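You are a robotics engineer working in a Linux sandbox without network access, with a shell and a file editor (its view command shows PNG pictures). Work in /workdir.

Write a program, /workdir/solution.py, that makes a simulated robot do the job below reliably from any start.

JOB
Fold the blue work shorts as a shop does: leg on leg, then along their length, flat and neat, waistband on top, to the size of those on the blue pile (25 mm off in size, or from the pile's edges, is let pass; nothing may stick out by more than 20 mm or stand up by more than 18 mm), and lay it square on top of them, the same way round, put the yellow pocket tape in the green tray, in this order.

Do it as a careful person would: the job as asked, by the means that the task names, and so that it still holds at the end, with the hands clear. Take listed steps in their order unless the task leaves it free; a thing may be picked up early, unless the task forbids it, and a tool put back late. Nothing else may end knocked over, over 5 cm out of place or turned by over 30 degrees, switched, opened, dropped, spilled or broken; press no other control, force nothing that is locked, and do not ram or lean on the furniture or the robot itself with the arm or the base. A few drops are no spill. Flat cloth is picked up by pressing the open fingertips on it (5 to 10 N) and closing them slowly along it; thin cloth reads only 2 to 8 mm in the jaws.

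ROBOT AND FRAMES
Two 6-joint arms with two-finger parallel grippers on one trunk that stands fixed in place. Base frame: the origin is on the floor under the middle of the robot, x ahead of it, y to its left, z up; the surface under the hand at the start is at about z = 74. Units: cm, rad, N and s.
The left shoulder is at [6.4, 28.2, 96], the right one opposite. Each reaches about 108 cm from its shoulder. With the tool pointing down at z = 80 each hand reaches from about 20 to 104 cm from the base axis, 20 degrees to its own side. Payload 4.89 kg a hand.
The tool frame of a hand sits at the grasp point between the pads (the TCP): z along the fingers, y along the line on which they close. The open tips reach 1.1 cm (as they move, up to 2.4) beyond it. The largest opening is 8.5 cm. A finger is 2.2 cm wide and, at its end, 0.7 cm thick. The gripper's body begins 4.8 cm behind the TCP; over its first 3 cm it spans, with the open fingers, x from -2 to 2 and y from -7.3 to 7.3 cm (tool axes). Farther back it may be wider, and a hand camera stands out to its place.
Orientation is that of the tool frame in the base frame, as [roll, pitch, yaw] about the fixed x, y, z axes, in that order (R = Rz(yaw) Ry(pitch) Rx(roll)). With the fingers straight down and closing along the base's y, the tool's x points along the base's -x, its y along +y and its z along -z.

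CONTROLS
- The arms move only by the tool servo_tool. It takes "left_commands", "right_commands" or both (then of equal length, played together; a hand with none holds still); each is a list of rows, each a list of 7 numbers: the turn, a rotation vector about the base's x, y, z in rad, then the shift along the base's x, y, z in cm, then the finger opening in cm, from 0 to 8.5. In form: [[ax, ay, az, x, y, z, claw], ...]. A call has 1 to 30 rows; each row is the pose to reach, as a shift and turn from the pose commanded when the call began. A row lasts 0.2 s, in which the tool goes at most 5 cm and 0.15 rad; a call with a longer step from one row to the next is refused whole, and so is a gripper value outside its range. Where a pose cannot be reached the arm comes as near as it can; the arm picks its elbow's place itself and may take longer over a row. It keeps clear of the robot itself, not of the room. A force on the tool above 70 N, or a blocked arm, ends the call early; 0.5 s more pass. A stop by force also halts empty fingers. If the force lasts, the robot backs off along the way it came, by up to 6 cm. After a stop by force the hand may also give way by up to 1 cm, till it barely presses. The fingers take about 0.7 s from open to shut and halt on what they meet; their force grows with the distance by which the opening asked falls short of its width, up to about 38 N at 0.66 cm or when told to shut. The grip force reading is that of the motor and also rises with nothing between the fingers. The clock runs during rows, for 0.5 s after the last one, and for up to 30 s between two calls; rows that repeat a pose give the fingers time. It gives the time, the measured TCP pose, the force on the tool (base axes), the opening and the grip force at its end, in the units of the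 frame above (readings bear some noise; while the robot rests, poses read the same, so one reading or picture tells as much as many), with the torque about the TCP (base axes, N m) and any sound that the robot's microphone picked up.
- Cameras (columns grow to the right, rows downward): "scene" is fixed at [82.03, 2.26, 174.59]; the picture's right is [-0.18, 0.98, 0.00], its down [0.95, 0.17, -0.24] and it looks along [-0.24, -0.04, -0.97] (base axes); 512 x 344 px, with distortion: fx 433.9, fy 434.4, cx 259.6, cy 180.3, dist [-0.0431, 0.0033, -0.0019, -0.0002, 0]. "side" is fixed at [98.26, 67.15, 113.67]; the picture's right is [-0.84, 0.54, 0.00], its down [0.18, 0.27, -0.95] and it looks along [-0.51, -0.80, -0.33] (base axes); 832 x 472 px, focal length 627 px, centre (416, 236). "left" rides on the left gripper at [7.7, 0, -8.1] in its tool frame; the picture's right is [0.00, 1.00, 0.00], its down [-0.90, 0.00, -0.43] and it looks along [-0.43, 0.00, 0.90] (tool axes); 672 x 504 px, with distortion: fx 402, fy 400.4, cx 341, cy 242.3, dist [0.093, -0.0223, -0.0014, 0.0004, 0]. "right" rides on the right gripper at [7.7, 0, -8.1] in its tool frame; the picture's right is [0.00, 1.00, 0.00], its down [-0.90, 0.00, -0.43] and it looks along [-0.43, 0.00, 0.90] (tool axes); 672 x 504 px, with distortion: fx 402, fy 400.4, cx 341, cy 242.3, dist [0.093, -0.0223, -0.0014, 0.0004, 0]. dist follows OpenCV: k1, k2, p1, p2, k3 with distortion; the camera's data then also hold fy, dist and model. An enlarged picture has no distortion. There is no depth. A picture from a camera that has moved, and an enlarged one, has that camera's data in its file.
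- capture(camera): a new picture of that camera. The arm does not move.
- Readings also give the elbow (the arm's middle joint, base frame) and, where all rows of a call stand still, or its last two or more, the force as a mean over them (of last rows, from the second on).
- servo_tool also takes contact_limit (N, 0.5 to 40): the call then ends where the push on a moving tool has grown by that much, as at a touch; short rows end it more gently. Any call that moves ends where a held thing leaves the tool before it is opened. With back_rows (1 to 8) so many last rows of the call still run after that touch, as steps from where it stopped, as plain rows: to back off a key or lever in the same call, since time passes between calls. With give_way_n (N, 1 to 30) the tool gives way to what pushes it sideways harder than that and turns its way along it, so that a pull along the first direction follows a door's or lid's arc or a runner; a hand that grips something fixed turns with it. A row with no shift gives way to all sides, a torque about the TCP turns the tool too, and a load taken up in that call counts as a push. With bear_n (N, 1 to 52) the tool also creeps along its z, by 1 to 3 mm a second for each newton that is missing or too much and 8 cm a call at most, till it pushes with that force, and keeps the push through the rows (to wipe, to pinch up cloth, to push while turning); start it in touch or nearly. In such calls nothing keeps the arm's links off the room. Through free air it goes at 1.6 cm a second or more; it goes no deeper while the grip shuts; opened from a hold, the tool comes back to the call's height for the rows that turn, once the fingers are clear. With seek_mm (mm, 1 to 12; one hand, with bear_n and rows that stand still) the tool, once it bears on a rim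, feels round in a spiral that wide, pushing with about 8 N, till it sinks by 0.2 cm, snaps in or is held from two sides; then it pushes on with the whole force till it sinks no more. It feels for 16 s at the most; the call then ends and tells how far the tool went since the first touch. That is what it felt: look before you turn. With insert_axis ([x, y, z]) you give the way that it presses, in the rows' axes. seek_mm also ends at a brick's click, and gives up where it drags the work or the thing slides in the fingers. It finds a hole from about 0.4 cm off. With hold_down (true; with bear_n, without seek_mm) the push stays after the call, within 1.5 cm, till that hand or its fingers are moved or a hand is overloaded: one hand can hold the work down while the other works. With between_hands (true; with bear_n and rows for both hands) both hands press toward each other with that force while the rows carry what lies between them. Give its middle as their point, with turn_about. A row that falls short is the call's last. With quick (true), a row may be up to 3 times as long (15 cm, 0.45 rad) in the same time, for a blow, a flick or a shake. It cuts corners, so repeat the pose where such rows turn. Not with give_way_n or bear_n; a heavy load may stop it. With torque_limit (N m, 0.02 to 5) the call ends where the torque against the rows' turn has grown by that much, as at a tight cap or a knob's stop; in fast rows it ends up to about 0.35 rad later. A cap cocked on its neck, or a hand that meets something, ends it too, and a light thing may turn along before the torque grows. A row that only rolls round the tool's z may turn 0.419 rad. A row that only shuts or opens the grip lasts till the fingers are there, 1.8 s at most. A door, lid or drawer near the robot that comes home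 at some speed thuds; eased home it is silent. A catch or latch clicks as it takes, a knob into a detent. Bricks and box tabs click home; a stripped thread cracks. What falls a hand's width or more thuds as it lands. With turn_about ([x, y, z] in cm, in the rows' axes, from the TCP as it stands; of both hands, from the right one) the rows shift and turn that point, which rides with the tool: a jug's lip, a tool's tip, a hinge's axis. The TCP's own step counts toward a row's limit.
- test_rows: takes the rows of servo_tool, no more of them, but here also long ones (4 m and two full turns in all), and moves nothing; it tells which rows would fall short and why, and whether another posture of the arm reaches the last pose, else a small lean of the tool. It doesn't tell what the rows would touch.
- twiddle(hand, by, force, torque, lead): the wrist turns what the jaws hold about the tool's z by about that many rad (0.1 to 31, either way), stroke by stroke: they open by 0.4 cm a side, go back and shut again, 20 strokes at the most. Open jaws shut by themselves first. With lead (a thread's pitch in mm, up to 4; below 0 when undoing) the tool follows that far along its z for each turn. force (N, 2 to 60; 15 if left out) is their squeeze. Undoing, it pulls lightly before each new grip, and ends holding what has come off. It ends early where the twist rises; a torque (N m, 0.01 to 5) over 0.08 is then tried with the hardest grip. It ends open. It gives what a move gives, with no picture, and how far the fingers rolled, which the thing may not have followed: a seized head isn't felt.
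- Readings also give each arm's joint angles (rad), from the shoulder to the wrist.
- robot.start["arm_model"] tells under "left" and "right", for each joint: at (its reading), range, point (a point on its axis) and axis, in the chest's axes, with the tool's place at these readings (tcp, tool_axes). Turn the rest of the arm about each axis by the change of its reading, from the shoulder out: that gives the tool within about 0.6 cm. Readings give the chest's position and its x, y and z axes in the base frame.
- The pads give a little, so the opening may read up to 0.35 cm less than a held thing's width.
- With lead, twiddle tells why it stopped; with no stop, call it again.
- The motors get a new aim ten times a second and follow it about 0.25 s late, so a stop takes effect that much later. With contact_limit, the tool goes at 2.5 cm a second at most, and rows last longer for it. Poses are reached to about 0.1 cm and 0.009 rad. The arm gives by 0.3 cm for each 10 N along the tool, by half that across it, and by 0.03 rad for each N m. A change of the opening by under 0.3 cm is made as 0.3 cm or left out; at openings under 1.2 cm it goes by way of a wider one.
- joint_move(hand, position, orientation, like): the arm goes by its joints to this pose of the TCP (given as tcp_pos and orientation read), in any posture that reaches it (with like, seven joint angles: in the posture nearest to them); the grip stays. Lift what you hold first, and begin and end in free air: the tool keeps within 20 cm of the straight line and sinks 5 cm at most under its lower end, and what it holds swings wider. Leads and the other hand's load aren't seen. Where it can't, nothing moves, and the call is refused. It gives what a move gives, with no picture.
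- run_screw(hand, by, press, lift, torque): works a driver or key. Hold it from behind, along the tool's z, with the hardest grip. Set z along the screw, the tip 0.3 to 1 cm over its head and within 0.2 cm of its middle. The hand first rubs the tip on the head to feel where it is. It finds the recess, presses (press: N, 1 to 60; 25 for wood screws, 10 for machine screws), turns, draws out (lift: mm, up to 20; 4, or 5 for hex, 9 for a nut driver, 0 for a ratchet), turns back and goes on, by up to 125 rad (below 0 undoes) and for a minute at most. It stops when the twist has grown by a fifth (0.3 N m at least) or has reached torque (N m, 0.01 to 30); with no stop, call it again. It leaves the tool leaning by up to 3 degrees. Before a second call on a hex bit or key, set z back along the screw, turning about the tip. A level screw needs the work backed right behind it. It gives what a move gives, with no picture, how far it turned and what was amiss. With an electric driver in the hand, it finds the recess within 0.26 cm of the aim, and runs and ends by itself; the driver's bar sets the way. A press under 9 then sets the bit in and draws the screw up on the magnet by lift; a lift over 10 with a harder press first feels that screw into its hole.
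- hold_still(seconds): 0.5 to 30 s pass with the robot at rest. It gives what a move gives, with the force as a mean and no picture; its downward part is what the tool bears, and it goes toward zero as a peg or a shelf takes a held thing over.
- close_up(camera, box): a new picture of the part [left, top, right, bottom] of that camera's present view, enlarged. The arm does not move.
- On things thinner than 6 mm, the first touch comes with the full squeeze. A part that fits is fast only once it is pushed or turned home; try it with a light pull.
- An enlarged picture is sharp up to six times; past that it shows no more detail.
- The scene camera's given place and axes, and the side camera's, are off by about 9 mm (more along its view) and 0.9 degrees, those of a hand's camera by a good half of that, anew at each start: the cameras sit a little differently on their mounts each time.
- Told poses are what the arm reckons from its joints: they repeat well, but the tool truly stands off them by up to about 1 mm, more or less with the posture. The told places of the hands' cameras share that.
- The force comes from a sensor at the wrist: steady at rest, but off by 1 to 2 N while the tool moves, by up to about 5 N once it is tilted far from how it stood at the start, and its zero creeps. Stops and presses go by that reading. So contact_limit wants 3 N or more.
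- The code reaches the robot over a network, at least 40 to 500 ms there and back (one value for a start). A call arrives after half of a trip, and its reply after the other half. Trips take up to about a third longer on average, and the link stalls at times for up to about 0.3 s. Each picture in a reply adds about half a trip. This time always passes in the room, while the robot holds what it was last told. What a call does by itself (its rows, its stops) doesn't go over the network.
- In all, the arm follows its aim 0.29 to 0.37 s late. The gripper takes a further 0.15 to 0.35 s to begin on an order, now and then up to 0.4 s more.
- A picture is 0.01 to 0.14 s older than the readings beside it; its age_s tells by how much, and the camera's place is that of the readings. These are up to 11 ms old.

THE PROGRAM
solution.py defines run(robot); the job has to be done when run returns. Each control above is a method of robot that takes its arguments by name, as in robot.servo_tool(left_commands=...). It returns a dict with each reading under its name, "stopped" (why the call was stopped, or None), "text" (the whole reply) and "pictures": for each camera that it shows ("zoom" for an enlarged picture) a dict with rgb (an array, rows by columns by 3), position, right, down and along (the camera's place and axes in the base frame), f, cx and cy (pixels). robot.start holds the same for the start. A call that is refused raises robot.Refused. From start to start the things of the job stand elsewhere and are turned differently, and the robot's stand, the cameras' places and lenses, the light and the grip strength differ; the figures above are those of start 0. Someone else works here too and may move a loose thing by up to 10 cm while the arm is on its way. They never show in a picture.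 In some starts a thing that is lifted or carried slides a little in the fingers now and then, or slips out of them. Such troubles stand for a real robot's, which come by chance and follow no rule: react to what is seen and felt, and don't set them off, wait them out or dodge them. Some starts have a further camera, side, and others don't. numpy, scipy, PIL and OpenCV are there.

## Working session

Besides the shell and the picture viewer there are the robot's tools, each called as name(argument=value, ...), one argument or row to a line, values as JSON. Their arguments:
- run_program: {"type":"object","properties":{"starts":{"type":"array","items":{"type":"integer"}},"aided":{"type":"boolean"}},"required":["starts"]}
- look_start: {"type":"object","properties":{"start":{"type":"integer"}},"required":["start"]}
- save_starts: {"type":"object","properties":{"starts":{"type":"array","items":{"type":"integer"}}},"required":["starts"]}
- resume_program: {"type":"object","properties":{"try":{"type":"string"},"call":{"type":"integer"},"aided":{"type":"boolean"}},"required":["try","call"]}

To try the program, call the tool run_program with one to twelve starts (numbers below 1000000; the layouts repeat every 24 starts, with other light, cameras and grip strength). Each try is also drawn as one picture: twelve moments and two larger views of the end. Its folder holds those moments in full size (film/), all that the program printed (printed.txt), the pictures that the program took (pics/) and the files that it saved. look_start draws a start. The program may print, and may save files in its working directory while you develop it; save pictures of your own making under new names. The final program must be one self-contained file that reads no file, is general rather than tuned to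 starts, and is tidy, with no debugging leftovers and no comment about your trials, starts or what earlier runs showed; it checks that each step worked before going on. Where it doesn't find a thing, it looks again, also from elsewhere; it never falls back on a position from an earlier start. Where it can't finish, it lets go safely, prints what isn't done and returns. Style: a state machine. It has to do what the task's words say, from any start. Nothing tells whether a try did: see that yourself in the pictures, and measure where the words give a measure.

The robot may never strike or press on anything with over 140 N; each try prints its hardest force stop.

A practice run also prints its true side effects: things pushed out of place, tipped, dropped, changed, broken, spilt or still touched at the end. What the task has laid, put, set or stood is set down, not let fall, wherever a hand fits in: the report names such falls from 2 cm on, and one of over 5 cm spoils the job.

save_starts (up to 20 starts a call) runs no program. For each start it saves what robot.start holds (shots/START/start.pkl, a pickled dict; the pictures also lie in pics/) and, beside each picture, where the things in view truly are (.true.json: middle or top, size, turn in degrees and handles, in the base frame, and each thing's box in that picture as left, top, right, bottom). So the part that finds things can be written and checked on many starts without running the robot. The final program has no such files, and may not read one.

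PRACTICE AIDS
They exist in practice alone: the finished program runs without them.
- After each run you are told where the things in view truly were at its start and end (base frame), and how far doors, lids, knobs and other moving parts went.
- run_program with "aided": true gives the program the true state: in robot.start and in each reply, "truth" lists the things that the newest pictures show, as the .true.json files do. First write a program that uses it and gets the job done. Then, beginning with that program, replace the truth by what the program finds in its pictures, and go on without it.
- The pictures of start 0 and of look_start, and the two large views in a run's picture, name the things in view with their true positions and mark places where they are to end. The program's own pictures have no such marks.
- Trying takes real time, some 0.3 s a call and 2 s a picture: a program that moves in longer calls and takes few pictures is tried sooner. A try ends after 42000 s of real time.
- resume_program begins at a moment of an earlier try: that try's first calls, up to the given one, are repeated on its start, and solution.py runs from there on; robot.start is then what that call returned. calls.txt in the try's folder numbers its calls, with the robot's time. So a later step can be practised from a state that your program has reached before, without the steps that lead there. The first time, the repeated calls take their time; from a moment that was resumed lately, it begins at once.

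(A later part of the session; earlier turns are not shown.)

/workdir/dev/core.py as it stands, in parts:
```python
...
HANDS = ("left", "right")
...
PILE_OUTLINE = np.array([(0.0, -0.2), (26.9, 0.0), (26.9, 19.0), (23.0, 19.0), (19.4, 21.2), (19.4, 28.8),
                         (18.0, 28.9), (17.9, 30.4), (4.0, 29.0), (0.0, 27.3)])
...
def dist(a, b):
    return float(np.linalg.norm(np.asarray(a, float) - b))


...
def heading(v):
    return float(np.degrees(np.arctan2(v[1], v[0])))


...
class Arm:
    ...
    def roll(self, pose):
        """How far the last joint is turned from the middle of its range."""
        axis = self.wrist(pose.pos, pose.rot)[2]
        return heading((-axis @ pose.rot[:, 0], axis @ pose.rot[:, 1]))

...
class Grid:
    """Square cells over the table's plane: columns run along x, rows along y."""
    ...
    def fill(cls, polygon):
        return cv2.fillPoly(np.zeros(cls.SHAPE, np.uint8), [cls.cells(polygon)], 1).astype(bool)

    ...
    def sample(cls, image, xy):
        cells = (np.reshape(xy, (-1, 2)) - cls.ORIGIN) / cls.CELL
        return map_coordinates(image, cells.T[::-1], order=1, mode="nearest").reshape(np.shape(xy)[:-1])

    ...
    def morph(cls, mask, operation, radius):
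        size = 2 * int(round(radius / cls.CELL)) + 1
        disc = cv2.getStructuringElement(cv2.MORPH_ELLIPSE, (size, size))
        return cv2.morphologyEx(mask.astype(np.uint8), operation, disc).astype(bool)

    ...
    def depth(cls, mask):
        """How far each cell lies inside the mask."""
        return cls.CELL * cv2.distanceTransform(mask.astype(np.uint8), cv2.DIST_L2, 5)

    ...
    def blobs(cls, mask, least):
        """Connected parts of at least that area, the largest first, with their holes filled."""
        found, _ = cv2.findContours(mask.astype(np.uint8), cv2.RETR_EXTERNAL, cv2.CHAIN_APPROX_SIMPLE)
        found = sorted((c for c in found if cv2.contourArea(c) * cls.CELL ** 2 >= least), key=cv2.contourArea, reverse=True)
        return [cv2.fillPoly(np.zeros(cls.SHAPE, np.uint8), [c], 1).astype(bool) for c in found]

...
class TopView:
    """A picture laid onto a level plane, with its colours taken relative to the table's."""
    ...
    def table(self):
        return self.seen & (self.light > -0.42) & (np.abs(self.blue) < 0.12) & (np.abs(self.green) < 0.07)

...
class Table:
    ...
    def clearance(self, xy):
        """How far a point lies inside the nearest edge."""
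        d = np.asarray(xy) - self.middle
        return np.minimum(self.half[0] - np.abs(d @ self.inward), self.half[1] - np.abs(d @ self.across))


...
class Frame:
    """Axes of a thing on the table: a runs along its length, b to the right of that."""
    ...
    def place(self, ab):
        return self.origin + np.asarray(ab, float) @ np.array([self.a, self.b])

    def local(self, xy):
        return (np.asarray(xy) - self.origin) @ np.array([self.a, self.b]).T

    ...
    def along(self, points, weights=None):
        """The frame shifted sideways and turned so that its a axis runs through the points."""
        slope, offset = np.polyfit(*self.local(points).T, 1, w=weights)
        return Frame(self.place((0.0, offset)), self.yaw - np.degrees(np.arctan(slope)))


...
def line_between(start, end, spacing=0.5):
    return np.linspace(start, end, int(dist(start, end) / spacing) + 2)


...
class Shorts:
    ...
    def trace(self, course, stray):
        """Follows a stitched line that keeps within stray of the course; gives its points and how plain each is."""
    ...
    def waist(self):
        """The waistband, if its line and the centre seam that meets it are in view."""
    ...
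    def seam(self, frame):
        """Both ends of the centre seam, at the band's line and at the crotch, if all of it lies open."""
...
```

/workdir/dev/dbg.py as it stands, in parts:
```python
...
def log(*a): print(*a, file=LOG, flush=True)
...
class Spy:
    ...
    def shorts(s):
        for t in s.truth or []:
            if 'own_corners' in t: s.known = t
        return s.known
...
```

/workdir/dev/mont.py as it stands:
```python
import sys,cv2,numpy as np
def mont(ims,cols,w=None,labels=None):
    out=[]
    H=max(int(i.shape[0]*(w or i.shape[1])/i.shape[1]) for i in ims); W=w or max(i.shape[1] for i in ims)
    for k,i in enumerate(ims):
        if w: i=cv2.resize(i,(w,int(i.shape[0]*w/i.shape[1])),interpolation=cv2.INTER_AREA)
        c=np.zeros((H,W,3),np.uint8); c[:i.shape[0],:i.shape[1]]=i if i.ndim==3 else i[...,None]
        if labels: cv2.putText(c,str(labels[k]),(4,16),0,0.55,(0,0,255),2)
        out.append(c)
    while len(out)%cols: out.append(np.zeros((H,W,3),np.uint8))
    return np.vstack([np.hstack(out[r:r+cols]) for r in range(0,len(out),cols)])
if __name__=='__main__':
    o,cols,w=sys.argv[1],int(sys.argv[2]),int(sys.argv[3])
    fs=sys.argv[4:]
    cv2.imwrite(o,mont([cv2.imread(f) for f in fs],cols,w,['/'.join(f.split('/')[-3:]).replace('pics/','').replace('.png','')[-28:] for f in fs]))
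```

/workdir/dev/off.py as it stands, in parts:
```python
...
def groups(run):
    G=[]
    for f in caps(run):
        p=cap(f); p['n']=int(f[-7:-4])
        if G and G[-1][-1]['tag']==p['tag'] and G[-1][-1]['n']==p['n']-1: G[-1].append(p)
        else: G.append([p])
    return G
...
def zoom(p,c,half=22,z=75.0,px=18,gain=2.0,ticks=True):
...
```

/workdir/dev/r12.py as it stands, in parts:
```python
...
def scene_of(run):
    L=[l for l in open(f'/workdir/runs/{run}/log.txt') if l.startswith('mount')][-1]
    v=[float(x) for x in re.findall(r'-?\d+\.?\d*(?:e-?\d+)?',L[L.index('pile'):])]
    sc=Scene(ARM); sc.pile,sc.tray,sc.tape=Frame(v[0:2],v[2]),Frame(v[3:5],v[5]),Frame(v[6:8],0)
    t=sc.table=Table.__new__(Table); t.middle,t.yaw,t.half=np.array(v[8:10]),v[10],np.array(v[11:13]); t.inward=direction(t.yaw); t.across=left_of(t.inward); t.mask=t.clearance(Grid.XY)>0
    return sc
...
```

```bash
cd /workdir/runs; for r in 011_start29 011_start36 011_start47 011_start25; do echo "#### $r"; grep -n '^==' $r/log.txt | tr '\n' ' ' | sed 's/[0-9]*:== //g'; echo; awk '/== OPEN_OUT/{p=1} /== LEG_ON_LEG/{p=0} p' $r/log.txt | cut -c1-220 | head -24; done
```

```text
#### 011_start29
SURVEY CALIBRATE PARK_TAPE INSPECT LIFT_HEAP TAKE_TAIL SPREAD INSPECT REGRIP trouble INSPECT REGRIP trouble INSPECT REGRIP trouble INSPECT REGRIP SPREAD INSPECT LEG_ON_LEG CHECK_LEGS FOLD LEG_ON_LEG CHECK_LEGS FOLD STACK CHECK_STACK pat STOW_TAPE CHECK_TAPE 
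#### 011_start36
SURVEY CALIBRATE PARK_TAPE INSPECT LIFT_HEAP TAKE_TAIL SPREAD INSPECT REGRIP SPREAD INSPECT OPEN_OUT INSPECT LEG_ON_LEG CHECK_LEGS trouble INSPECT trouble INSPECT REGRIP SPREAD INSPECT REGRIP SPREAD INSPECT OPEN_OUT 
== OPEN_OUT
  #52 rows 9 wall 2219 t 112.0  L [86.1 20.8 76.7] F[0.3 0.4 0.6] o4.49 R [ 75.8 -10.5  76.7] F[-0.2  0.2  0.8] o4.52
       own [[60.5, 42.3, 74.3], [65.5, -17.8, 74.4], [77.8, -13.9, 74.7], [89.8, 21.4, 74.9]] neck [84.9, 3.5, 74.4] top 78.0 open 0.65
  #53 rows 12 wall 2524 t 121.8  L [86.2 20.8 76.7] F[-2.2  0.9  7.2] o0.43 R [ 75.9 -10.5  76.7] F[-1.3  1.4  7.4] o0.47
       own [[60.5, 42.2, 74.3], [65.2, -18.0, 74.5], [76.7, -13.4, 74.6], [88.6, 21.3, 75.2]] neck [85.0, 3.7, 74.3] top 77.6 open 0.64
  #54 rows 3 wall 2566 t 123.2  L [85.7 19.6 80.3] F[-0.1  0.9 -0.5] o0.43 R [76.2 -9.3 80.3] F[-0.1 -0.3 -0.3] o0.47
       own [[60.6, 42.2, 74.3], [65.2, -18.0, 74.5], [77.3, -12.0, 77.4], [88.0, 20.2, 77.8]] neck [85.1, 3.7, 74.4] top 79.3 open 0.63
  #55 rows 19 wall 2699 t 128.0  L [ 37.   24.  125.1] F[ 0.1  0.8 -0.9] o0.43 R [ 37.   -4.  125.1] F[ 0.2  0.2 -1.7] o0.47
       own [[36.1, 29.2, 79.5], [34.9, -13.2, 80.2], [38.8, -6.1, 122.2], [39.1, 25.3, 122.5]] neck [41.6, 10.1, 115.6] top 124.0 open 0.17
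  #56 rows 6 wall 2759 t 130.3 stopped in row 5 (right hand): the force on the tool changed by as much as was asked; the commanded pose now l L [ 37.   27.  125.1] F[-0.1 -2.  -1.2] o0.43 R [ 37.   -7.1 125. ] F[-0.2  2.
       own [[32.6, 31.4, 79.6], [36.1, -15.8, 80.0], [38.9, -9.0, 122.2], [39.1, 28.2, 122.7]] neck [39.8, 10.0, 120.8] top 124.1 open 0.12
  #57 rows 20 wall 2902 t 135.4  L [95.  26.8 76.9] F[-0.7  0.1  0.6] o0.43 R [94.5 -6.8 76.9] F[0.3 0.4 3.3] o0.43
       own [[52.9, 39.4, 74.9], [52.6, -18.3, 75.5], [96.9, -8.7, 74.7], [97.1, 27.9, 75.2]] neck [98.6, 10.0, 74.3] top 76.7 open 0.92
  #58 rows 9 wall 2996 t 139.1  L [95.1 26.8 76.3] F[-1.   0.4  3.5] o5.58 R [94.6 -6.8 76.8] F[0.2 0.2 3.1] o5.54
       own [[52.9, 39.4, 74.8], [52.6, -18.3, 75.5], [96.7, -9.4, 74.9], [99.5, 28.0, 75.2]] neck [98.8, 9.6, 74.3] top 76.7 open 0.93
  #59 rows 2 wall 3019 t 140.2  L [95.1 26.8 81. ] F[ 0.   0.5 -0.2] o5.58 R [93.6 -7.  81.4] F[ 0.2  0.9 -0.5] o5.50
       own [[52.9, 39.4, 74.8], [52.6, -18.3, 75.5], [97.6, -9.1, 74.7], [99.3, 28.0, 75.3]] neck [98.9, 9.7, 74.3] top 76.7 open 0.93
== INSPECT
  #60 rows 9 wall 3025 t 142.9  L [ 66.9  25.6 123.6] F[-0.1  0.9  0.1] o8.46 R [ 64.2  -9.5 122.9] F[-0.5 -0.4 -0.5] o8.50
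       own [[52.9, 39.4, 74.8], [52.6, -18.3, 75.5], [97.6, -9.1, 74.7], [99.3, 28.0, 75.3]] neck [98.9, 9.7, 74.3] top 76.7 open 0.93
  #61 capture left INSPECT
  #62 capture right INSPECT
area 2247.0 waist Waist(seam=(array([93.3, 10.2]), array([70.4, 10.4])), grips=[(array([95.7, 26.7]), array([ 1. , -0.2])), (array([94.1, -6.7]), array([1., 0.]))], whole=True)
== OPEN_OUT
#### 011_start47
SURVEY CALIBRATE PARK_TAPE INSPECT LIFT_HEAP TAKE_TAIL SPREAD trouble INSPECT LIFT_HEAP TAKE_TAIL SPREAD INSPECT REGRIP SPREAD INSPECT OPEN_OUT INSPECT LEG_ON_LEG CHECK_LEGS LEG_ON_LEG CHECK_LEGS INSPECT REGRIP SPREAD 
== OPEN_OUT
  #65 rows 10 wall 3469 t 168.2  L [91.1 28.4 76.7] F[0.9 0.5 0.5] o4.49 R [91.7 -1.8 77. ] F[ 0.3 -0.2  2. ] o4.49
       own [[65.5, 39.3, 74.8], [61.3, -21.0, 77.1], [96.2, -2.2, 74.4], [93.7, 30.5, 74.9]] neck [95.7, 12.5, 74.2] top 78.1 open 0.62
  #66 rows 12 wall 3809 t 177.5  L [91.3 28.4 76.8] F[-2.2  0.3  6.7] o0.55 R [91.7 -1.7 76.9] F[-0.9  1.   7.3] o0.68
       own [[65.6, 38.9, 74.8], [60.9, -20.6, 77.1], [94.3, -2.2, 74.5], [93.1, 30.1, 74.8]] neck [96.1, 12.6, 74.2] top 78.1 open 0.61
  #67 rows 3 wall 3885 t 179.7  L [91.1 27.2 80.2] F[ 0.9  0.9 -0.7] o0.29 R [90.8 -0.9 80.4] F[ 0.7 -0.1 -0.1] o0.59
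       own [[65.6, 38.9, 74.7], [61.0, -20.6, 77.1], [93.2, -1.1, 76.9], [92.8, 28.7, 78.5]] neck [96.3, 12.2, 74.2] top 80.5 open 0.6
  #68 rows 21 wall 4029 t 185.1  L [ 35.   18.4 125.1] F[ 0.2  0.7 -2. ] o0.29 R [ 37.5  -9.1 125.1] F[ 0.6  0.2 -0.5] o0.59
       own [[30.3, 24.4, 77.5], [32.5, -18.7, 84.4], [39.7, -9.8, 121.7], [36.4, 19.3, 123.8]] neck [42.2, 2.8, 117.5] top 125.0 open 0.17
  #69 rows 7 wall 4093 t 187.6 stopped in row 5 (left hand): the force on the tool changed by as much as was asked; the commanded pose now li L [ 34.7  21.4 125. ] F[ 0.1 -0.2 -0.9] o0.29 R [ 37.7 -12.  125. ] F[ 0.2  0.
       own [[32.6, 26.0, 77.0], [32.7, -18.4, 83.6], [40.2, -11.6, 121.4], [36.2, 22.2, 123.7]] neck [40.7, 4.0, 121.3] top 125.0 open 0.16
  #70 rows 26 wall 4264 t 195.1  L [95.6 26.3 82.2] F[ 0.6  0.  -0.6] o4.95 R [96.  -6.9 81.7] F[-0.5 -0.2  0.3] o4.95
       own [[53.5, 30.6, 68.2], [60.8, -23.0, 74.4], [102.2, -5.9, 74.5], [98.4, 27.9, 75.2]] neck [100.5, 9.2, 74.2] top 76.9 open 0.87
== INSPECT
  #71 rows 8 wall 4272 t 197.7  L [ 69.   23.9 123.5] F[ 0.6  0.8 -0.2] o8.51 R [ 66.1 -10.9 122.9] F[0.2 0.2 0.8] o8.51
       own [[53.5, 30.6, 68.2], [60.8, -23.0, 74.4], [102.2, -5.9, 74.5], [98.4, 27.9, 75.2]] neck [100.5, 9.2, 74.2] top 76.9 open 0.87
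  #72 capture left INSPECT
  #73 capture right INSPECT
area 2004.0 waist Waist(seam=(array([95.1, 10.1]), array([72.1,  6.3])), grips=[(array([95. , 24.4]), array([ 1., -0.])), (array([97. , -7.7]), array([ 1. , -0.1]))], whole=True)
#### 011_start25
SURVEY CALIBRATE PARK_TAPE INSPECT LIFT_HEAP TAKE_TAIL SPREAD INSPECT REGRIP trouble INSPECT REGRIP trouble INSPECT REGRIP trouble INSPECT REGRIP trouble INSPECT REGRIP trouble TAKE_TAIL trouble INSPECT REGRIP SPREAD INSPECT REGRIP trouble 
```

```bash
cd /workdir/dev; cat r12.py r14.py r15.py; ls
```

```text
from off import *
import importlib.util
exec(open('/workdir/dev/job.py').read())
import ast
def scene_of(run):
    L=[l for l in open(f'/workdir/runs/{run}/log.txt') if l.startswith('mount')][-1]
    v=[float(x) for x in re.findall(r'-?\d+\.?\d*(?:e-?\d+)?',L[L.index('pile'):])]
    sc=Scene(ARM); sc.pile,sc.tray,sc.tape=Frame(v[0:2],v[2]),Frame(v[3:5],v[5]),Frame(v[6:8],0)
    t=sc.table=Table.__new__(Table); t.middle,t.yaw,t.half=np.array(v[8:10]),v[10],np.array(v[11:13]); t.inward=direction(t.yaw); t.across=left_of(t.inward); t.mask=t.clearance(Grid.XY)>0
    return sc
if __name__=='__main__':
  ims=[]
  for r in sys.argv[1].split(','):
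    sc=scene_of(r)
    for g in groups(r):
        if g[0]['tag']!='TAKE_TAIL': continue
        sh=sc.shorts(g[:1]); c=(76,12); im=zoom(g[:1],c,(22,26),74.7,9,2.5)
        px=lambda p:(int((c[1]+26-p[1])*9),int((c[0]+22-p[0])*9))
        for tip,way,ang in corners(sh.mask,3.0): cv2.circle(im,px(tip),7,(255,0,255),1); cv2.putText(im,'%d'%ang,px(tip-3*way),0,0.5,(255,0,255),1)
        cv2.polylines(im,[np.array([px(p) for p in Grid.outline(sh.mask)])],True,(0,255,0),1)
        cv2.putText(im,r,(30,im.shape[0]-8),0,0.5,(0,255,255),1); ims.append(im)
  cv2.imwrite('/tmp/a.png',mont(ims,4,468))
from r12 import *
ims=[]
for r in sys.argv[1].split(','):
    G=groups(r)
    for i,g in enumerate(G):
        ps=[p for p in g if p['camera'] in HANDS]
        if not ps: continue
        if g[0]['tag']=='CHECK_LEGS': ps=ps[:1]
        elif not (g[0]['tag']=='INSPECT' and i+1<len(G) and G[i+1][0]['tag']=='CHECK_LEGS'): continue
        im=zoom(ps,(77,12),(33,36),74.7,6.5,2.5)
        cv2.putText(im,'%s %s #%d'%(r[4:],g[0]['tag'],g[0]['n']),(30,im.shape[0]-8),0,0.5,(0,255,255),1); ims.append(im)
cv2.imwrite('/tmp/a.png',mont(ims,4,468))
from r12 import *
ims=[]
for r in sys.argv[1].split(','):
    L=[l for l in open(f'/workdir/runs/{r}/log.txt') if l.startswith('covers')][-1]; v=[float(x) for x in re.findall(r'-?\d+\.?\d*',L[L.index('pile'):])]; P=Frame(v[:2],v[2])
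    for g in groups(r):
        if g[0]['tag'] not in ('CHECK_STACK','end','pat','PRESS'): continue
        for p in g:
            if p['camera']!='right': continue
            k=11; A,B=np.meshgrid(33-np.arange(40*k)/k,-6+np.arange(42*k)/k,indexing='ij'); XY=P.place(np.dstack([A,B]))
            pix,d=project(p,np.dstack([XY,np.full(A.shape,78.0)])); im=cv2.remap(p['rgb'],pix,None,cv2.INTER_CUBIC)
            im=np.ascontiguousarray((255*(1-np.exp(-2.5*im/255.))/(1-np.exp(-2.5))).astype(np.uint8)[...,::-1])
            cv2.polylines(im,[np.int32([( (b+6)*k,(33-a)*k) for a,b in PILE_OUTLINE])],True,(0,255,0),1)
            cv2.putText(im,'%s %s #%d'%(r[4:],g[0]['tag'],p['n']),(30,im.shape[0]-8),0,0.5,(0,0,255),1); ims.append(im)
cv2.imwrite('/tmp/a.png',mont(ims,4,462))
c1.py
c2.py
chain.py
chain2.py
chain3.py
core.py
core_e4.py
core_e5.py
dbg.py
e1.py
e10.py
e11.py
e2.py
e3.py
e4.py
e5.py
e6.py
geo.py
job.py
kin.py
lays.pkl
lib0.py
m1.png
m15.png
m2.png
m3.png
m9.png
mk.sh
mk36.py
mock.py
mont.py
off.py
r1.py
r11.py
r12.py
r13.py
r14.py
r15.py
r16.py
r2.py
r3.py
r4.py
r5.py
r6.py
six.sh
skills.py
skills_e4.py
skills_e5.py
t1.py
t2.py
v1.py
v2.py
v3.py
w1.py
w2.py
w3.py
w4.py
w5.py
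w6.py
w7.py
```

```bash
cd /workdir/dev; cat off.py; python3 r15.py 011_start29,011_start34,011_start43,012_start36 2>&1 | tail -3
```

```text
import sys,pickle,glob,re; sys.path.insert(0,'/workdir/dev')
from core import *
from mont import mont
np.set_printoptions(precision=1,suppress=True,linewidth=220)
S0=pickle.load(open('/workdir/shots/3/start.pkl','rb'))
ARM={h:Arm(S0,h) for h in HANDS}
def cap(f):
    p=pickle.load(open(f,'rb')); p['rgb']=cv2.imdecode(p['rgb'],1); s=p['state']
    p['hidden']=robot_mask(p,p['camera'],{h:(ARM[h],np.array(s[h+'_tcp_pos']),Rotation.from_euler('xyz',s[h+'_orientation']).as_matrix(),s[h+'_opening']) for h in HANDS})
    return remounted(p,p['mounting']) if 'mounting' in p else p
def caps(run): return sorted(glob.glob(f'/workdir/runs/{run}/**/cap*.pkl',recursive=True))
def show(img):
    "grid image -> robot's view (x up, y left), BGR"
    if img.ndim==2: img=np.dstack([img.astype(np.uint8)*255]*3)
    return np.ascontiguousarray(img.transpose(1,0,2)[::-1,::-1,::-1])
def poly(img,pts,col,closed=True,w=1): cv2.polylines(img,[Grid.cells(pts).reshape(-1,1,2)],closed,col,w)
def dot(img,p,col,r=4): cv2.circle(img,tuple(int(v) for v in Grid.cells(np.asarray(p)[:2])),r,col,-1)
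def ortho_of(ps,z=74.7,box=(35,125,-55,65),scale=1,own=True):
    img=np.zeros(Grid.SHAPE+(3,),np.uint8)
    for p in ps:
        v=TopView(p,z); img[v.seen]=v.rgb[v.seen]
    img=(255*(img/255.)**0.7).astype(np.uint8)
    if own:
        for t in ps[-1]['truth'] or []:
            if 'own_corners' in t:
                for k,c in enumerate(t['own_corners']+[t['neck']]): dot(img,c,[(255,0,0),(255,0,0),(0,255,0),(0,255,0),(255,255,0)][k],3)
    (c0,r0),(c1,r1)=Grid.cells((box[0],box[2])),Grid.cells((box[1],box[3]))
    return show(img[r0:r1,c0:c1])
def groups(run):
    G=[]
    for f in caps(run):
        p=cap(f); p['n']=int(f[-7:-4])
        if G and G[-1][-1]['tag']==p['tag'] and G[-1][-1]['n']==p['n']-1: G[-1].append(p)
        else: G.append([p])
    return G
def raw(p):
    im=(255*(p['rgb']/255.)**0.7).astype(np.uint8)[...,::-1]
    return np.ascontiguousarray(im[::-1,::-1] if p['camera'] in HANDS and np.array(p['down'])[2]>0.3 else im)
def zoom(p,c,half=22,z=75.0,px=18,gain=2.0,ticks=True):
    "top view around c, x up / y left, ticks each 10 cm"
    hx,hy=(half,half) if np.isscalar(half) else half
    X,Y=np.meshgrid(c[0]+hx-np.arange(int(2*hx*px))/px,c[1]+hy-np.arange(int(2*hy*px))/px,indexing='ij')
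    ps=p if isinstance(p,list) else [p]; out=np.zeros(X.shape+(3,),np.uint8)
    for q in ps:
        pix,d=project(q,np.dstack([X,Y,np.full(X.shape,z)]))
        ok=cv2.remap(np.uint8(~q['hidden']),pix,None,cv2.INTER_NEAREST).astype(bool)&(d>1)
        if len(ps)==1: ok[:]=True
        out[ok]=cv2.remap(q['rgb'],pix,None,cv2.INTER_CUBIC)[ok]
    im=np.ascontiguousarray((255*(1-np.exp(-gain*out/255.)) /(1-np.exp(-gain))).astype(np.uint8)[...,::-1])
    if ticks:
        for x in range(0,140,10):
            for y in range(-80,80,10):
                u,v=int((c[1]+hy-y)*px),int((c[0]+hx-x)*px); cv2.drawMarker(im,(u,v),(0,0,255),0,5)
                if 0<v<im.shape[0] and 0<=u<10*px: cv2.putText(im,str(x),(2,v),0,0.4,(0,0,255),1)
                if 0<u<im.shape[1] and 0<=v<10*px: cv2.putText(im,str(y),(u,10),0,0.4,(0,0,255),1)
    for t in ps[-1]['truth'] or []:
        if 'own_corners' in t:
            for k,q in enumerate(t['own_corners']+[t['neck']]): cv2.circle(im,(int((c[1]+hy-q[1])*px),int((c[0]+hx-q[0])*px)),4,[(0,0,255),(0,128,255),(0,255,0),(0,160,0),(0,255,255)][k],-1)
    return im
```

View /tmp/a.png

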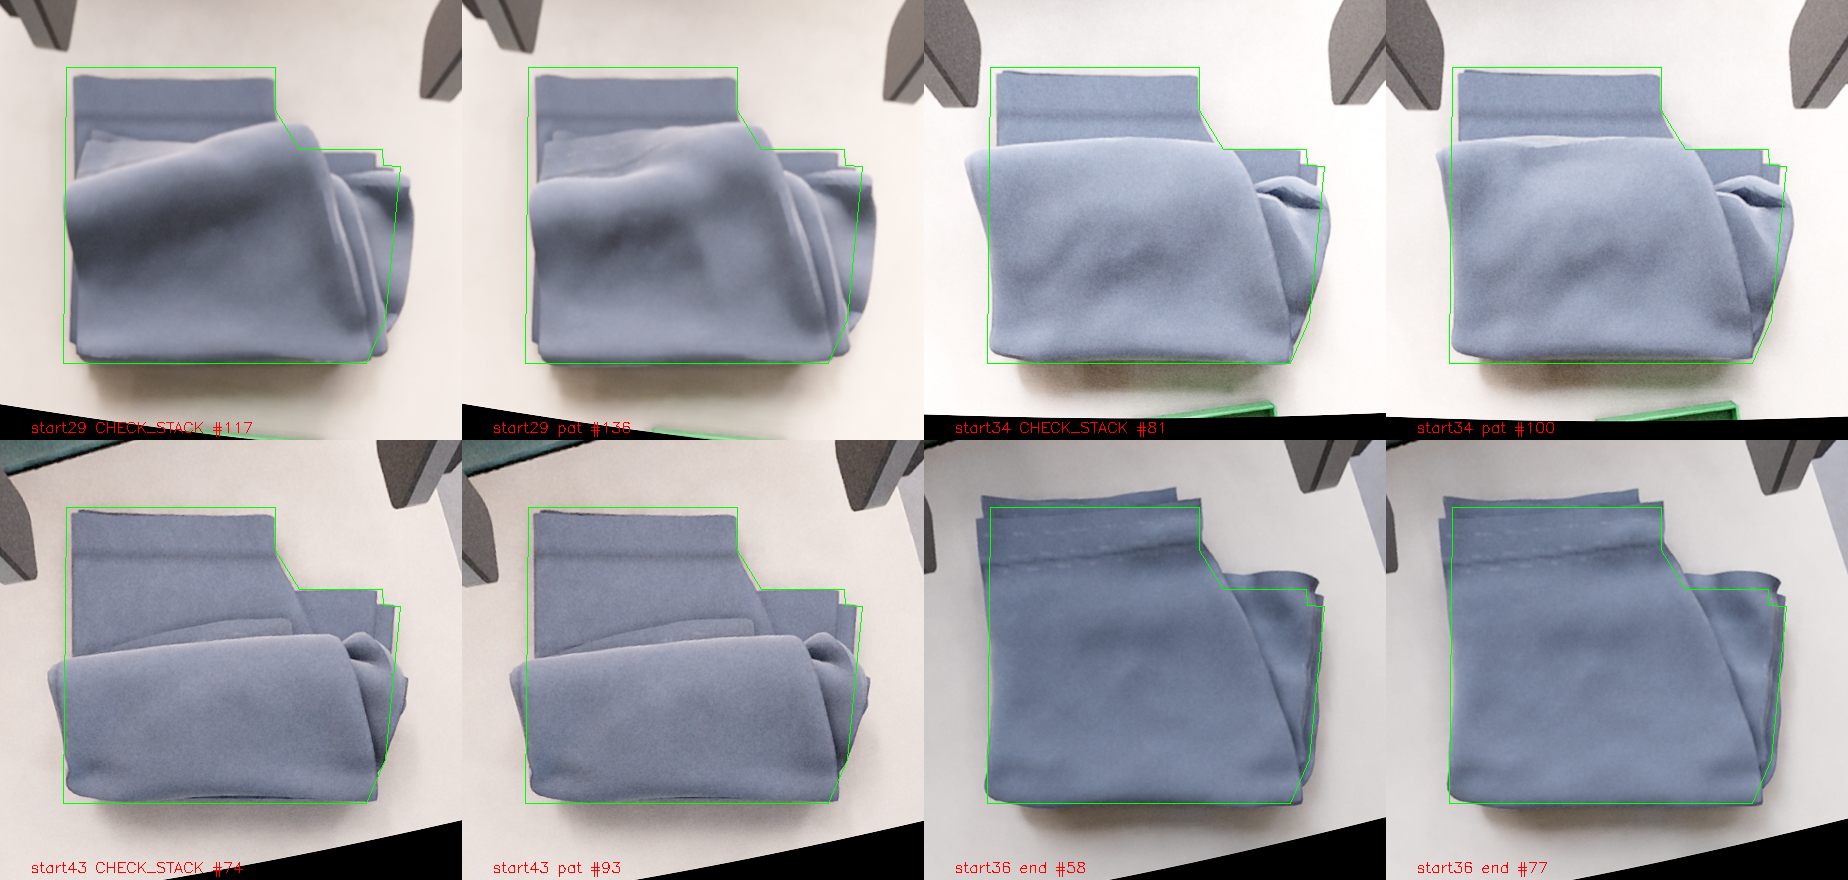

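```bash
cd /workdir/dev; cat > r17.py <<'EOF'
from r12 import *
def path_score(gain):
    total=gain[0]
    for row in gain[1:]:
        total=np.max([np.roll(total,k)-0.004*abs(k) for k in (-1,0,1)],axis=0)+row
    return total.max()/len(gain), total.argmax()
ims=[]
for r in sys.argv[1].split(','):
    L=[l for l in open(f'/workdir/runs/{r}/log.txt') if l.startswith('covers')][-1]; v=[float(x) for x in re.findall(r'-?\d+\.?\d*',L[L.index('pile'):])]; P=Frame(v[:2],v[2])
    sc=scene_of(r) if r!='012_start36' else scene_of('011_start36')
    for g in groups(r):
        if g[0]['tag'] not in ('CHECK_STACK','end','pat','PRESS','CHECK_LEGS'): continue
        for p in g:
            if p['camera']!='right': continue
            V=TopView(p,78.0,sc.table.mask); a=np.arange(2.5,26.01,0.25); b=np.arange(2.5,15.6,0.5)
            G=Grid.sample(V.grey,P.place(np.dstack(np.meshgrid(a,b))))
            s=lambda k:G[:,6+k:G.shape[1]-6+k]
            F={'ridge':s(0)-np.maximum(s(-3),s(3)),'ridge2':s(0)-(s(-3)+s(3))/2,'down':s(-2)-s(2),'up':s(2)-s(-2),'down2':np.minimum(s(-2)-s(1),s(-2)-s(5)),'valley':np.minimum(s(-2),s(2))-s(0),'curv':np.abs(s(0)-(s(-2)+s(2))/2)}
            out=[]
            for k,f in F.items():
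                sc_,i=path_score(np.clip(f,-0.05,0.2)); out.append('%s %.3f@%.0f'%(k,sc_,a[6+i]))
            cloth=Grid.morph(V.cloth()&(sc.table.clearance(Grid.XY)>0.5),cv2.MORPH_OPEN,0.5); pm=Grid.fill(P.place(PILE_OUTLINE))
            blob=next(m for m in Grid.blobs(cloth,100) if (m&pm).any())
            print(r,g[0]['tag'],p['n'],*out,'beyond %.1f'%Grid.depth(~pm)[blob].max())
EOF
python3 r17.py 011_start29,011_start34,011_start43,012_start36
```

```text
011_start29 CHECK_LEGS 82 ridge 0.007@4 ridge2 0.054@21 down 0.161@22 up 0.122@23 down2 0.101@22 valley 0.055@22 curv 0.065@22 beyond 0.2
011_start29 CHECK_LEGS 91 ridge 0.008@4 ridge2 0.053@21 down 0.159@22 up 0.122@23 down2 0.099@22 valley 0.054@22 curv 0.065@22 beyond 0.2
011_start29 CHECK_STACK 117 ridge 0.130@21 ridge2 0.180@21 down 0.198@21 up 0.200@16 down2 0.197@21 valley 0.059@22 curv 0.150@21 beyond 1.6
011_start29 pat 136 ridge 0.146@18 ridge2 0.166@17 down 0.197@21 up 0.200@15 down2 0.192@22 valley 0.059@22 curv 0.119@17 beyond 1.5
011_start34 CHECK_LEGS 55 ridge 0.012@4 ridge2 0.057@21 down 0.164@22 up 0.140@23 down2 0.094@22 valley 0.058@22 curv 0.070@22 beyond 0.2
011_start34 CHECK_STACK 81 ridge 0.139@20 ridge2 0.196@20 down 0.200@20 up 0.162@20 down2 0.200@20 valley 0.067@22 curv 0.172@20 beyond 1.9
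011_start34 pat 100 ridge 0.177@20 ridge2 0.199@20 down 0.200@20 up 0.180@20 down2 0.200@21 valley 0.062@22 curv 0.187@20 beyond 1.0
011_start43 CHECK_LEGS 48 ridge 0.008@19 ridge2 0.057@22 down 0.171@22 up 0.129@23 down2 0.100@22 valley 0.060@22 curv 0.072@22 beyond 0.5
011_start43 CHECK_STACK 74 ridge 0.134@14 ridge2 0.199@15 down 0.199@15 up 0.159@14 down2 0.199@15 valley 0.070@17 curv 0.179@15 beyond 1.4
011_start43 pat 93 ridge 0.133@14 ridge2 0.198@14 down 0.199@15 up 0.161@14 down2 0.199@15 valley 0.070@17 curv 0.178@14 beyond 1.3
012_start36 CHECK_LEGS 3 ridge 0.008@13 ridge2 0.061@21 down 0.187@22 up 0.146@23 down2 0.114@22 valley 0.065@22 curv 0.076@22 beyond 0.5
012_start36 end 58 ridge 0.019@20 ridge2 0.060@24 down 0.157@22 up 0.138@24 down2 0.106@22 valley 0.062@23 curv 0.089@24 beyond 1.6
012_start36 end 77 ridge 0.018@20 ridge2 0.060@24 down 0.151@21 up 0.133@24 down2 0.100@21 valley 0.066@23 curv 0.091@23 beyond 1.6
```

```bash
cd /workdir/runs; grep -E '^(pat|swing|hang|down|released|reach|==)' 012_start36/log.txt | cut -c1-230; grep -E "^pat|^released" 011_start29/log.txt 011_start34/log.txt | cut -c1-220; tail -5 012_start36/log.txt | cut -c1-900
```

```text
== CHECK_LEGS
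== creases
pat [-1.5 17.8] 8.0 tip z 74.65 C [-0.2, 0.2, 75.0] W [-0.3, 19.2, 75.6] [-1.1, 17.4, 74.4] H [-46.4, 28.8, 74.1] [-47.2, 28.5, 76.1] top 77.6 box [[-46.6, 3.0], [-46.3, 29.8], [-0.3, 19.2], [-0.2, 0.2]]
pat [-1.5 17.8] 25.0 tip z 74.53 C [-0.2, 0.2, 75.0] W [0.0, 19.3, 75.6] [-0.9, 17.5, 74.3] H [-46.4, 28.8, 74.1] [-47.2, 28.5, 76.1] top 77.6 box [[-46.6, 3.0], [-46.3, 29.8], [0.0, 19.3], [-0.2, 0.2]]
pat [-3.7 17.5] 15.0 tip z 74.49 C [-0.2, 0.2, 75.0] W [0.1, 19.3, 75.7] [-0.8, 17.5, 74.3] H [-46.4, 28.8, 74.1] [-47.2, 28.5, 76.1] top 77.6 box [[-46.6, 3.0], [-46.3, 29.8], [0.1, 19.3], [-0.2, 0.2]]
pat [-45.4  27.4] 15.0 tip z 74.36 C [-0.2, 0.2, 75.0] W [0.1, 19.3, 75.7] [-0.8, 17.5, 74.3] H [-46.4, 28.7, 74.1] [-47.1, 29.6, 75.6] top 77.3 box [[-46.6, 3.0], [-47.1, 29.6], [0.1, 19.3], [-0.2, 0.2]]
== FOLD
== swings
reach 17.5 span 22.41337862061369
hang 16.0 C [25.1, 2.3, 85.9] W [21.9, 17.2, 84.0] [19.1, 15.4, 82.3] H [18.5, 28.9, 89.1] [15.7, 29.8, 89.7] top 109.4 box [[14.6, 29.1], [19.2, 28.7], [24.9, 1.7], [14.9, 0.0]]
swing pump 17.5 C [33.0, -1.5, 75.0] W [34.2, 17.6, 74.9] [33.7, 14.7, 74.1] H [23.6, 27.5, 74.5] [19.4, 28.3, 77.3] top 87.7 box [[13.1, 26.8], [34.2, 17.6], [33.0, -1.5], [16.3, -0.0]]
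hang 0.5 C [8.1, 1.8, 86.1] W [4.4, 17.2, 84.8] [1.8, 15.5, 83.0] H [2.1, 28.6, 89.9] [-0.1, 28.9, 91.3] top 110.2 box [[-1.8, 28.1], [3.5, 28.3], [7.8, 1.1], [-0.7, -0.0]]
swing single 17.5 C [28.7, -1.6, 78.8] W [29.2, 17.4, 78.1] [28.7, 14.5, 76.2] H [19.8, 28.0, 78.0] [16.7, 28.5, 77.3] top 87.5 box [[11.3, 26.8], [20.9, 27.4], [28.8, -1.7], [12.2, 2.8]]
hang 16.0 C [22.5, 1.8, 84.5] W [19.0, 17.3, 83.6] [16.0, 15.4, 82.0] H [16.9, 28.5, 89.4] [14.6, 28.9, 90.7] top 109.2 box [[13.1, 27.8], [19.1, 28.1], [22.2, 0.9], [15.0, -0.0]]
swing pump early 17.5 C [35.9, -1.1, 75.3] W [36.3, 17.9, 75.3] [36.7, 14.9, 74.1] H [27.8, 28.1, 74.4] [24.1, 28.6, 74.1] top 87.6 box [[17.6, 29.2], [28.8, 27.0], [35.9, -1.1], [16.4, -0.1]]
hang 0.5 C [8.6, 1.1, 86.1] W [5.5, 17.0, 84.9] [2.8, 15.1, 82.9] H [3.2, 28.6, 90.4] [0.6, 29.1, 91.2] top 110.3 box [[-1.1, 27.8], [3.3, 28.5], [8.2, 0.4], [-0.5, 0.0]]
swing single early 17.5 C [33.0, -2.3, 75.2] W [34.8, 16.8, 75.1] [34.0, 13.9, 74.1] H [26.7, 27.4, 74.7] [23.1, 28.0, 74.2] top 87.5 box [[17.0, 29.4], [27.7, 26.5], [33.0, -2.3], [16.3, -0.0]]
hang 16.5 C [22.7, 1.8, 83.6] W [19.1, 17.3, 82.7] [16.0, 15.4, 81.2] H [17.6, 28.7, 88.3] [14.9, 29.3, 89.5] top 108.3 box [[14.0, 28.6], [19.4, 28.2], [22.4, 1.0], [15.5, 0.0]]
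swing pump small 17.5 C [33.5, -1.6, 75.2] W [34.2, 17.4, 74.9] [34.1, 14.5, 74.1] H [26.4, 27.6, 74.8] [22.5, 28.1, 74.2] top 88.6 box [[17.2, 29.4], [27.3, 26.8], [33.5, -1.6], [16.3, -0.0]]
hang 17.5 C [23.7, 1.8, 83.5] W [20.1, 17.1, 82.6] [17.1, 15.4, 81.1] H [18.7, 28.7, 88.1] [16.0, 29.4, 89.4] top 108.2 box [[15.0, 28.4], [20.5, 28.1], [23.4, 1.0], [16.5, -0.0]]
swing static 17.5 C [22.5, -0.1, 78.0] W [20.8, 18.1, 77.5] [17.6, 15.6, 77.3] H [17.9, 27.6, 78.5] [14.4, 29.5, 77.8] top 87.5 box [[6.4, 29.2], [17.5, 28.1], [22.5, -0.1], [4.1, 2.7]]
hang 16.0 C [24.9, 0.6, 85.6] W [22.2, 17.1, 84.3] [19.5, 15.0, 82.5] H [19.2, 28.5, 89.4] [16.3, 29.6, 90.3] top 109.4 box [[14.5, 28.1], [19.2, 28.5], [24.9, 0.6], [15.0, -0.0]]
swing pump early 17.5 C [35.7, -1.2, 75.5] W [36.5, 17.7, 75.8] [36.8, 14.9, 74.3] H [28.8, 28.2, 74.9] [24.6, 29.0, 74.1] top 87.5 box [[17.9, 29.5], [28.8, 28.2], [35.7, -1.2], [16.4, 0.0]]
down C [27.0, 0.3, 79.8] W [26.9, 19.0, 79.6] [28.4, 16.6, 78.1] H [19.9, 29.2, 79.5] [19.0, 30.4, 77.3] top 80.2 box [[0.5, 27.8], [19.0, 30.4], [27.2, -0.1], [1.7, 0.0]]
released C [27.0, 0.3, 79.7] W [26.9, 19.0, 79.6] [28.4, 16.6, 78.0] H [19.9, 29.2, 79.5] [19.0, 30.4, 77.3] top 80.1 box [[0.3, 27.9], [19.0, 30.4], [27.2, -0.1], [0.8, 0.9]]
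== end
pat [24.5  2.5] 15.0 tip z 77.82 C [27.1, 0.2, 79.5] W [26.9, 19.1, 79.6] [28.4, 16.6, 78.0] H [19.9, 29.2, 79.5] [19.0, 30.4, 77.3] top 80.1 box [[0.3, 27.9], [19.0, 30.4], [27.3, -0.2], [0.8, 0.9]]
pat [24.5 17. ] 15.0 tip z 77.72 C [27.1, 0.2, 79.5] W [26.9, 19.1, 79.1] [28.4, 16.6, 77.7] H [19.9, 29.2, 79.5] [19.0, 30.4, 77.3] top 80.1 box [[0.3, 27.9], [19.0, 30.4], [27.3, -0.2], [0.8, 0.9]]
pat [1.5 2.8] 15.0 tip z 77.93 C [27.1, 0.2, 79.5] W [26.9, 19.1, 79.2] [28.4, 16.6, 77.7] H [19.9, 29.2, 79.5] [19.0, 30.4, 77.3] top 80.1 box [[0.3, 27.9], [19.0, 30.4], [27.3, -0.2], [1.1, 0.4]]
pat [ 1.5 13. ] 15.0 tip z 78.00 C [27.1, 0.2, 79.5] W [26.9, 19.1, 79.2] [28.4, 16.6, 77.7] H [19.9, 29.2, 79.5] [19.0, 30.4, 77.3] top 80.1 box [[0.2, 27.9], [19.0, 30.4], [27.3, -0.2], [1.1, 0.4]]
pat [ 1.5 24.5] 15.0 tip z 77.78 C [27.1, 0.3, 79.5] W [26.9, 19.1, 79.2] [28.4, 16.6, 77.7] H [19.9, 29.2, 79.5] [19.0, 30.4, 77.3] top 80.1 box [[0.2, 27.9], [19.0, 30.4], [27.3, -0.2], [1.1, 0.4]]
011_start29/log.txt:released C [21.2, 2.3, 77.9] W [19.3, 20.2, 78.5] [18.8, 19.2, 77.7] H [15.9, 30.0, 78.4] [12.6, 26.8, 77.8] top 84.1 box [[0.2, 1.4], [1.3, 29.5], [16.8, 30.5], [21.2, 2.3]]
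011_start29/log.txt:pat (24.0, 2.8) tip z 77.37 C [21.2, 2.3, 77.9] W [19.3, 20.2, 78.5] [18.8, 19.2, 77.8] H [15.9, 30.0, 78.4] [12.6, 26.8, 77.8] top 84.1 box [[0.2, 1.4], [1.3, 29.5], [16.8, 30.5], [21.2, 2.3]]
011_start29/log.txt:pat (24.5, 16.0) tip z 77.48 C [21.2, 2.3, 77.9] W [19.3, 20.2, 78.5] [18.8, 19.2, 77.8] H [15.9, 30.0, 78.4] [12.6, 26.8, 77.8] top 84.1 box [[0.2, 1.4], [1.3, 29.5], [16.8, 30.5], [21.2, 2.3]]
011_start29/log.txt:pat (17.5, 8.0) tip z 77.80 C [21.3, 2.0, 77.4] W [19.5, 19.8, 78.3] [18.8, 19.2, 77.7] H [15.9, 30.0, 78.4] [12.6, 26.8, 77.8] top 83.3 box [[0.1, 1.4], [1.4, 29.5], [16.9, 30.4], [21.3, 2.0]]
011_start29/log.txt:pat (2.0, 2.8) tip z 78.19 C [21.3, 2.0, 77.4] W [19.5, 19.8, 78.3] [18.8, 19.2, 77.7] H [15.9, 30.0, 78.4] [12.6, 26.8, 77.8] top 83.3 box [[0.0, 1.3], [0.6, 28.7], [16.9, 30.4], [21.3, 2.0]]
011_start29/log.txt:pat (2.0, 24.5) tip z 77.97 C [21.3, 2.0, 77.4] W [19.6, 20.0, 78.3] [18.8, 19.2, 77.6] H [15.9, 30.0, 78.4] [12.6, 26.8, 77.8] top 83.3 box [[0.0, 1.4], [1.3, 29.5], [16.9, 30.5], [21.3, 2.0]]
011_start34/log.txt:released C [18.5, 3.7, 77.7] W [15.6, 19.1, 77.3] [13.2, 14.8, 77.3] H [15.8, 28.5, 78.0] [12.6, 27.8, 78.1] top 83.7 box [[-0.2, 26.8], [15.2, 29.2], [19.0, 1.1], [1.0, 0.1]]
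011_start34/log.txt:pat (24.0, 2.8) tip z 77.25 C [18.5, 3.7, 77.7] W [15.6, 19.1, 77.3] [13.2, 14.8, 77.3] H [15.8, 28.5, 78.0] [12.6, 27.8, 78.1] top 83.7 box [[-0.2, 26.8], [15.2, 29.2], [19.0, 1.1], [1.0, 0.1]]
011_start34/log.txt:pat (24.5, 16.0) tip z 77.17 C [18.5, 3.7, 77.7] W [15.6, 19.1, 77.3] [13.2, 14.8, 77.3] H [15.8, 28.5, 78.0] [12.6, 27.8, 78.1] top 83.7 box [[-0.2, 26.8], [15.2, 29.2], [19.0, 1.1], [1.0, 0.1]]
011_start34/log.txt:pat (17.5, 8.0) tip z 77.97 C [18.5, 3.6, 77.5] W [15.7, 19.1, 77.3] [13.2, 14.8, 77.3] H [15.9, 28.3, 77.9] [12.6, 27.8, 78.1] top 83.2 box [[0.9, 27.5], [15.5, 29.0], [18.8, 0.8], [1.2, 0.1]]
011_start34/log.txt:pat (2.0, 2.8) tip z 78.08 C [18.5, 3.6, 77.5] W [15.7, 19.1, 77.3] [13.2, 14.8, 77.3] H [15.9, 28.3, 77.9] [12.6, 27.8, 78.1] top 83.2 box [[0.8, 27.5], [15.5, 29.0], [18.8, 0.8], [1.2, 0.1]]
011_start34/log.txt:pat (2.0, 24.5) tip z 77.97 C [18.5, 3.6, 77.5] W [15.5, 19.2, 77.3] [13.2, 14.8, 77.3] H [15.8, 28.5, 78.0] [12.6, 27.8, 78.1] top 83.2 box [[0.6, 27.5], [15.3, 29.1], [18.8, 0.8], [1.2, 0.1]]
  #76 rows 5 wall 5101 t 286.8  L [82.9  6.  92.5] F[-0.2  3.   0.5] o8.50 R [ 81.4 -36.3 108. ] F[-0.9 -1.3  0.1] o8.46
       own [[84.0, -51.9, 79.5], [82.7, -52.8, 77.3], [93.7, -44.5, 79.2], [95.9, -42.5, 77.7]] neck [99.7, -26.6, 79.5] top 80.1 open 0.31
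  #77 capture right end
  #78 capture left end
  #79 capture side end
```

```bash
cd /workdir/dev; cat r16.py; cat > r18.py <<'EOF'
from r12 import *
import os
for r in sorted(os.listdir('/workdir/runs')):
    if r[:3] not in ('011',): continue
    try: sc=scene_of(r)
    except Exception as e: continue
    for g in groups(r):
        if g[0]['tag']!='INSPECT' or not g[-1]['truth']: continue
        t=next((t for t in g[-1]['truth'] if 'own_corners' in t),None)
        if not t: continue
        for ps in ([g[0]],[g[1]],g):
            sh=sc.shorts(ps)
            if not sh: continue
            w=sh.waist()
            if not w or not w.seam: continue
            band,cr=w.seam; F=Frame(band,heading(band-cr))
            pts,pl=sh.trace(line_between(*F.place([(-0.5,0),(-8,0)])),2.0); F2=F.along(pts,pl+0.01)
            print(r,g[0]['n'],[p['camera'] for p in ps],'chord: neck',F.local(t['neck'][:2]),'local',F2.local(t['neck'][:2]),'z',t['neck'][2],'W1',F2.local(t['own_corners'][2][:2]),'W0',F2.local(t['own_corners'][3][:2]),'len %.1f'%dist(band,cr))
EOF
python3 r18.py
```

```text
from r12 import *
ims=[]
for r,n in (('011_start47',72),('011_start36',61),('011_start29',73),('011_start34',46)):
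    sc=scene_of(r)
    for g in groups(r):
        if g[0]['n']!=n: continue
        ps=[p for p in g if p['camera'] in HANDS]; sh=sc.shorts(ps); w=sh.waist(); print(r,w.seam,[t['neck'] for t in ps[0]['truth'] if 'neck' in t])
        c=(w.seam[0]+w.seam[1])/2+(2,0)
        for p in ps:
            k=16; H=(19,7); im=zoom(p,c,H,74.4,k,2.0); im=cv2.normalize(cv2.cvtColor(im,cv2.COLOR_BGR2GRAY).clip(60,190),None,0,255,cv2.NORM_MINMAX); im=cv2.cvtColor(im,cv2.COLOR_GRAY2BGR)
            px=lambda q:(int((c[1]+H[1]-q[1])*k),int((c[0]+H[0]-q[0])*k))
            for q in w.seam: cv2.circle(im,px(q),4,(0,0,255),1)
            for t in p['truth']:
                if 'neck' in t: cv2.circle(im,px(t['neck']),4,(0,255,0),-1)
            ims.append(im)
cv2.imwrite('/tmp/a.png',np.hstack(ims))
011_start29 73 ['left'] chord: neck [6.  0.4] local [6. 0.] z 74.4 W1 [ 4.7 19.2] W0 [  5.7 -18.9] len 22.0
011_start29 73 ['left', 'right'] chord: neck [6.1 0.4] local [6.1 0.3] z 74.4 W1 [ 4.6 19.5] W0 [  6.1 -18.6] len 21.9
011_start34 46 ['left'] chord: neck [6.3 1.3] local [6.4 1.2] z 74.4 W1 [ 4.6 19.7] W0 [  6.2 -17.3] len 22.8
011_start34 46 ['right'] chord: neck [6.4 0.9] local [6.4 0.9] z 74.4 W1 [ 4.8 19.4] W0 [  6.1 -17.6] len 22.8
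011_start34 46 ['left', 'right'] chord: neck [6.3 1.1] local [6.3 1.4] z 74.4 W1 [ 4.2 19.8] W0 [  6.5 -17.2] len 22.8
011_start36 50 ['left'] chord: neck [7.  1.7] local [7.  1.3] z 74.4 W1 [ 5.2 19.8] W0 [  6.4 -17.5] len 22.0
011_start36 50 ['right'] chord: neck [6.7 1.3] local [6.7 1.3] z 74.4 W1 [ 4.4 19.8] W0 [  6.5 -17.5] len 22.7
011_start36 50 ['left', 'right'] chord: neck [6.7 1.7] local [6.7 1.7] z 74.4 W1 [ 4.2 20.1] W0 [  6.8 -17.1] len 22.7
011_start36 61 ['right'] chord: neck [5.7 0.8] local [5.7 0.8] z 74.3 W1 [ 4.3 19.6] W0 [  6.1 -17.5] len 22.9
011_start36 61 ['left', 'right'] chord: neck [5.7 0.4] local [5.7 0.7] z 74.3 W1 [ 4.5 19.5] W0 [  5.9 -17.6] len 22.9
011_start36 97 ['left'] chord: neck [ 4.1 -3.5] local [ 3.9 -3.8] z 75.7 W1 [ 6.7 13.9] W0 [  1.7 -18.5] len 24.3
011_start36 97 ['right'] chord: neck [ 4.3 -4.1] local [ 4.1 -4.3] z 75.7 W1 [ 6.8 13.5] W0 [  2. -19.] len 24.2
011_start36 97 ['left', 'right'] chord: neck [4.4 0. ] local [4.5 1. ] z 75.7 W1 [ 4.1 19. ] W0 [  5.  -13.8] len 24.9
011_start43 39 ['left'] chord: neck [5.5 2. ] local [5.6 1.7] z 74.3 W1 [-2.7 18.3] W0 [  6.6 -16.6] len 22.7
011_start43 39 ['left', 'right'] chord: neck [5.5 1.9] local [5.5 1.7] z 74.3 W1 [-3.5 18. ] W0 [  7.2 -16.6] len 23.0
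011_start47 63 ['left', 'right'] chord: neck [6.1 0.2] local [ 6.1 -0.2] z 74.2 W1 [ 8.1 14.4] W0 [  2.3 -17.8] len 24.1
011_start47 72 ['left', 'right'] chord: neck [5.1 1.8] local [5.2 1.5] z 74.2 W1 [ 5.1 16.7] W0 [  5.4 -17.3] len 23.4
```

```bash
cd /workdir/dev; cat > r19.py <<'EOF'
from r12 import *
ims=[]
for r,n in (('011_start36',61),('011_start47',72),('011_start34',46)):
    sc=scene_of(r)
    for g in groups(r):
        if g[0]['n']!=n: continue
        ps=[p for p in g if p['camera'] in HANDS]; sh=sc.shorts(ps); w=sh.waist()
        c=(w.seam[0]+w.seam[1])/2+(-4,0); k=14; H=(26,22)
        im=zoom(ps[::-1],c,H,74.4,k,2.0); im=cv2.normalize(cv2.cvtColor(im,cv2.COLOR_BGR2GRAY).clip(50,200),None,0,255,cv2.NORM_MINMAX); im=cv2.cvtColor(im,cv2.COLOR_GRAY2BGR)
        px=lambda q:(int((c[1]+H[1]-q[1])*k),int((c[0]+H[0]-q[0])*k))
        for q in w.seam: cv2.circle(im,px(q),4,(0,0,255),1)
        for q,_ in w.grips: cv2.circle(im,px(q),4,(255,0,255),1)
        for t in ps[0]['truth']:
            if 'neck' in t:
                for q in [t['neck']]+t['own_corners']: cv2.circle(im,px(q),4,(0,255,0),-1)
        ims.append(im)
cv2.imwrite('/tmp/a.png',np.hstack(ims))
EOF
python3 r19.py
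```

```text
(no output)
```

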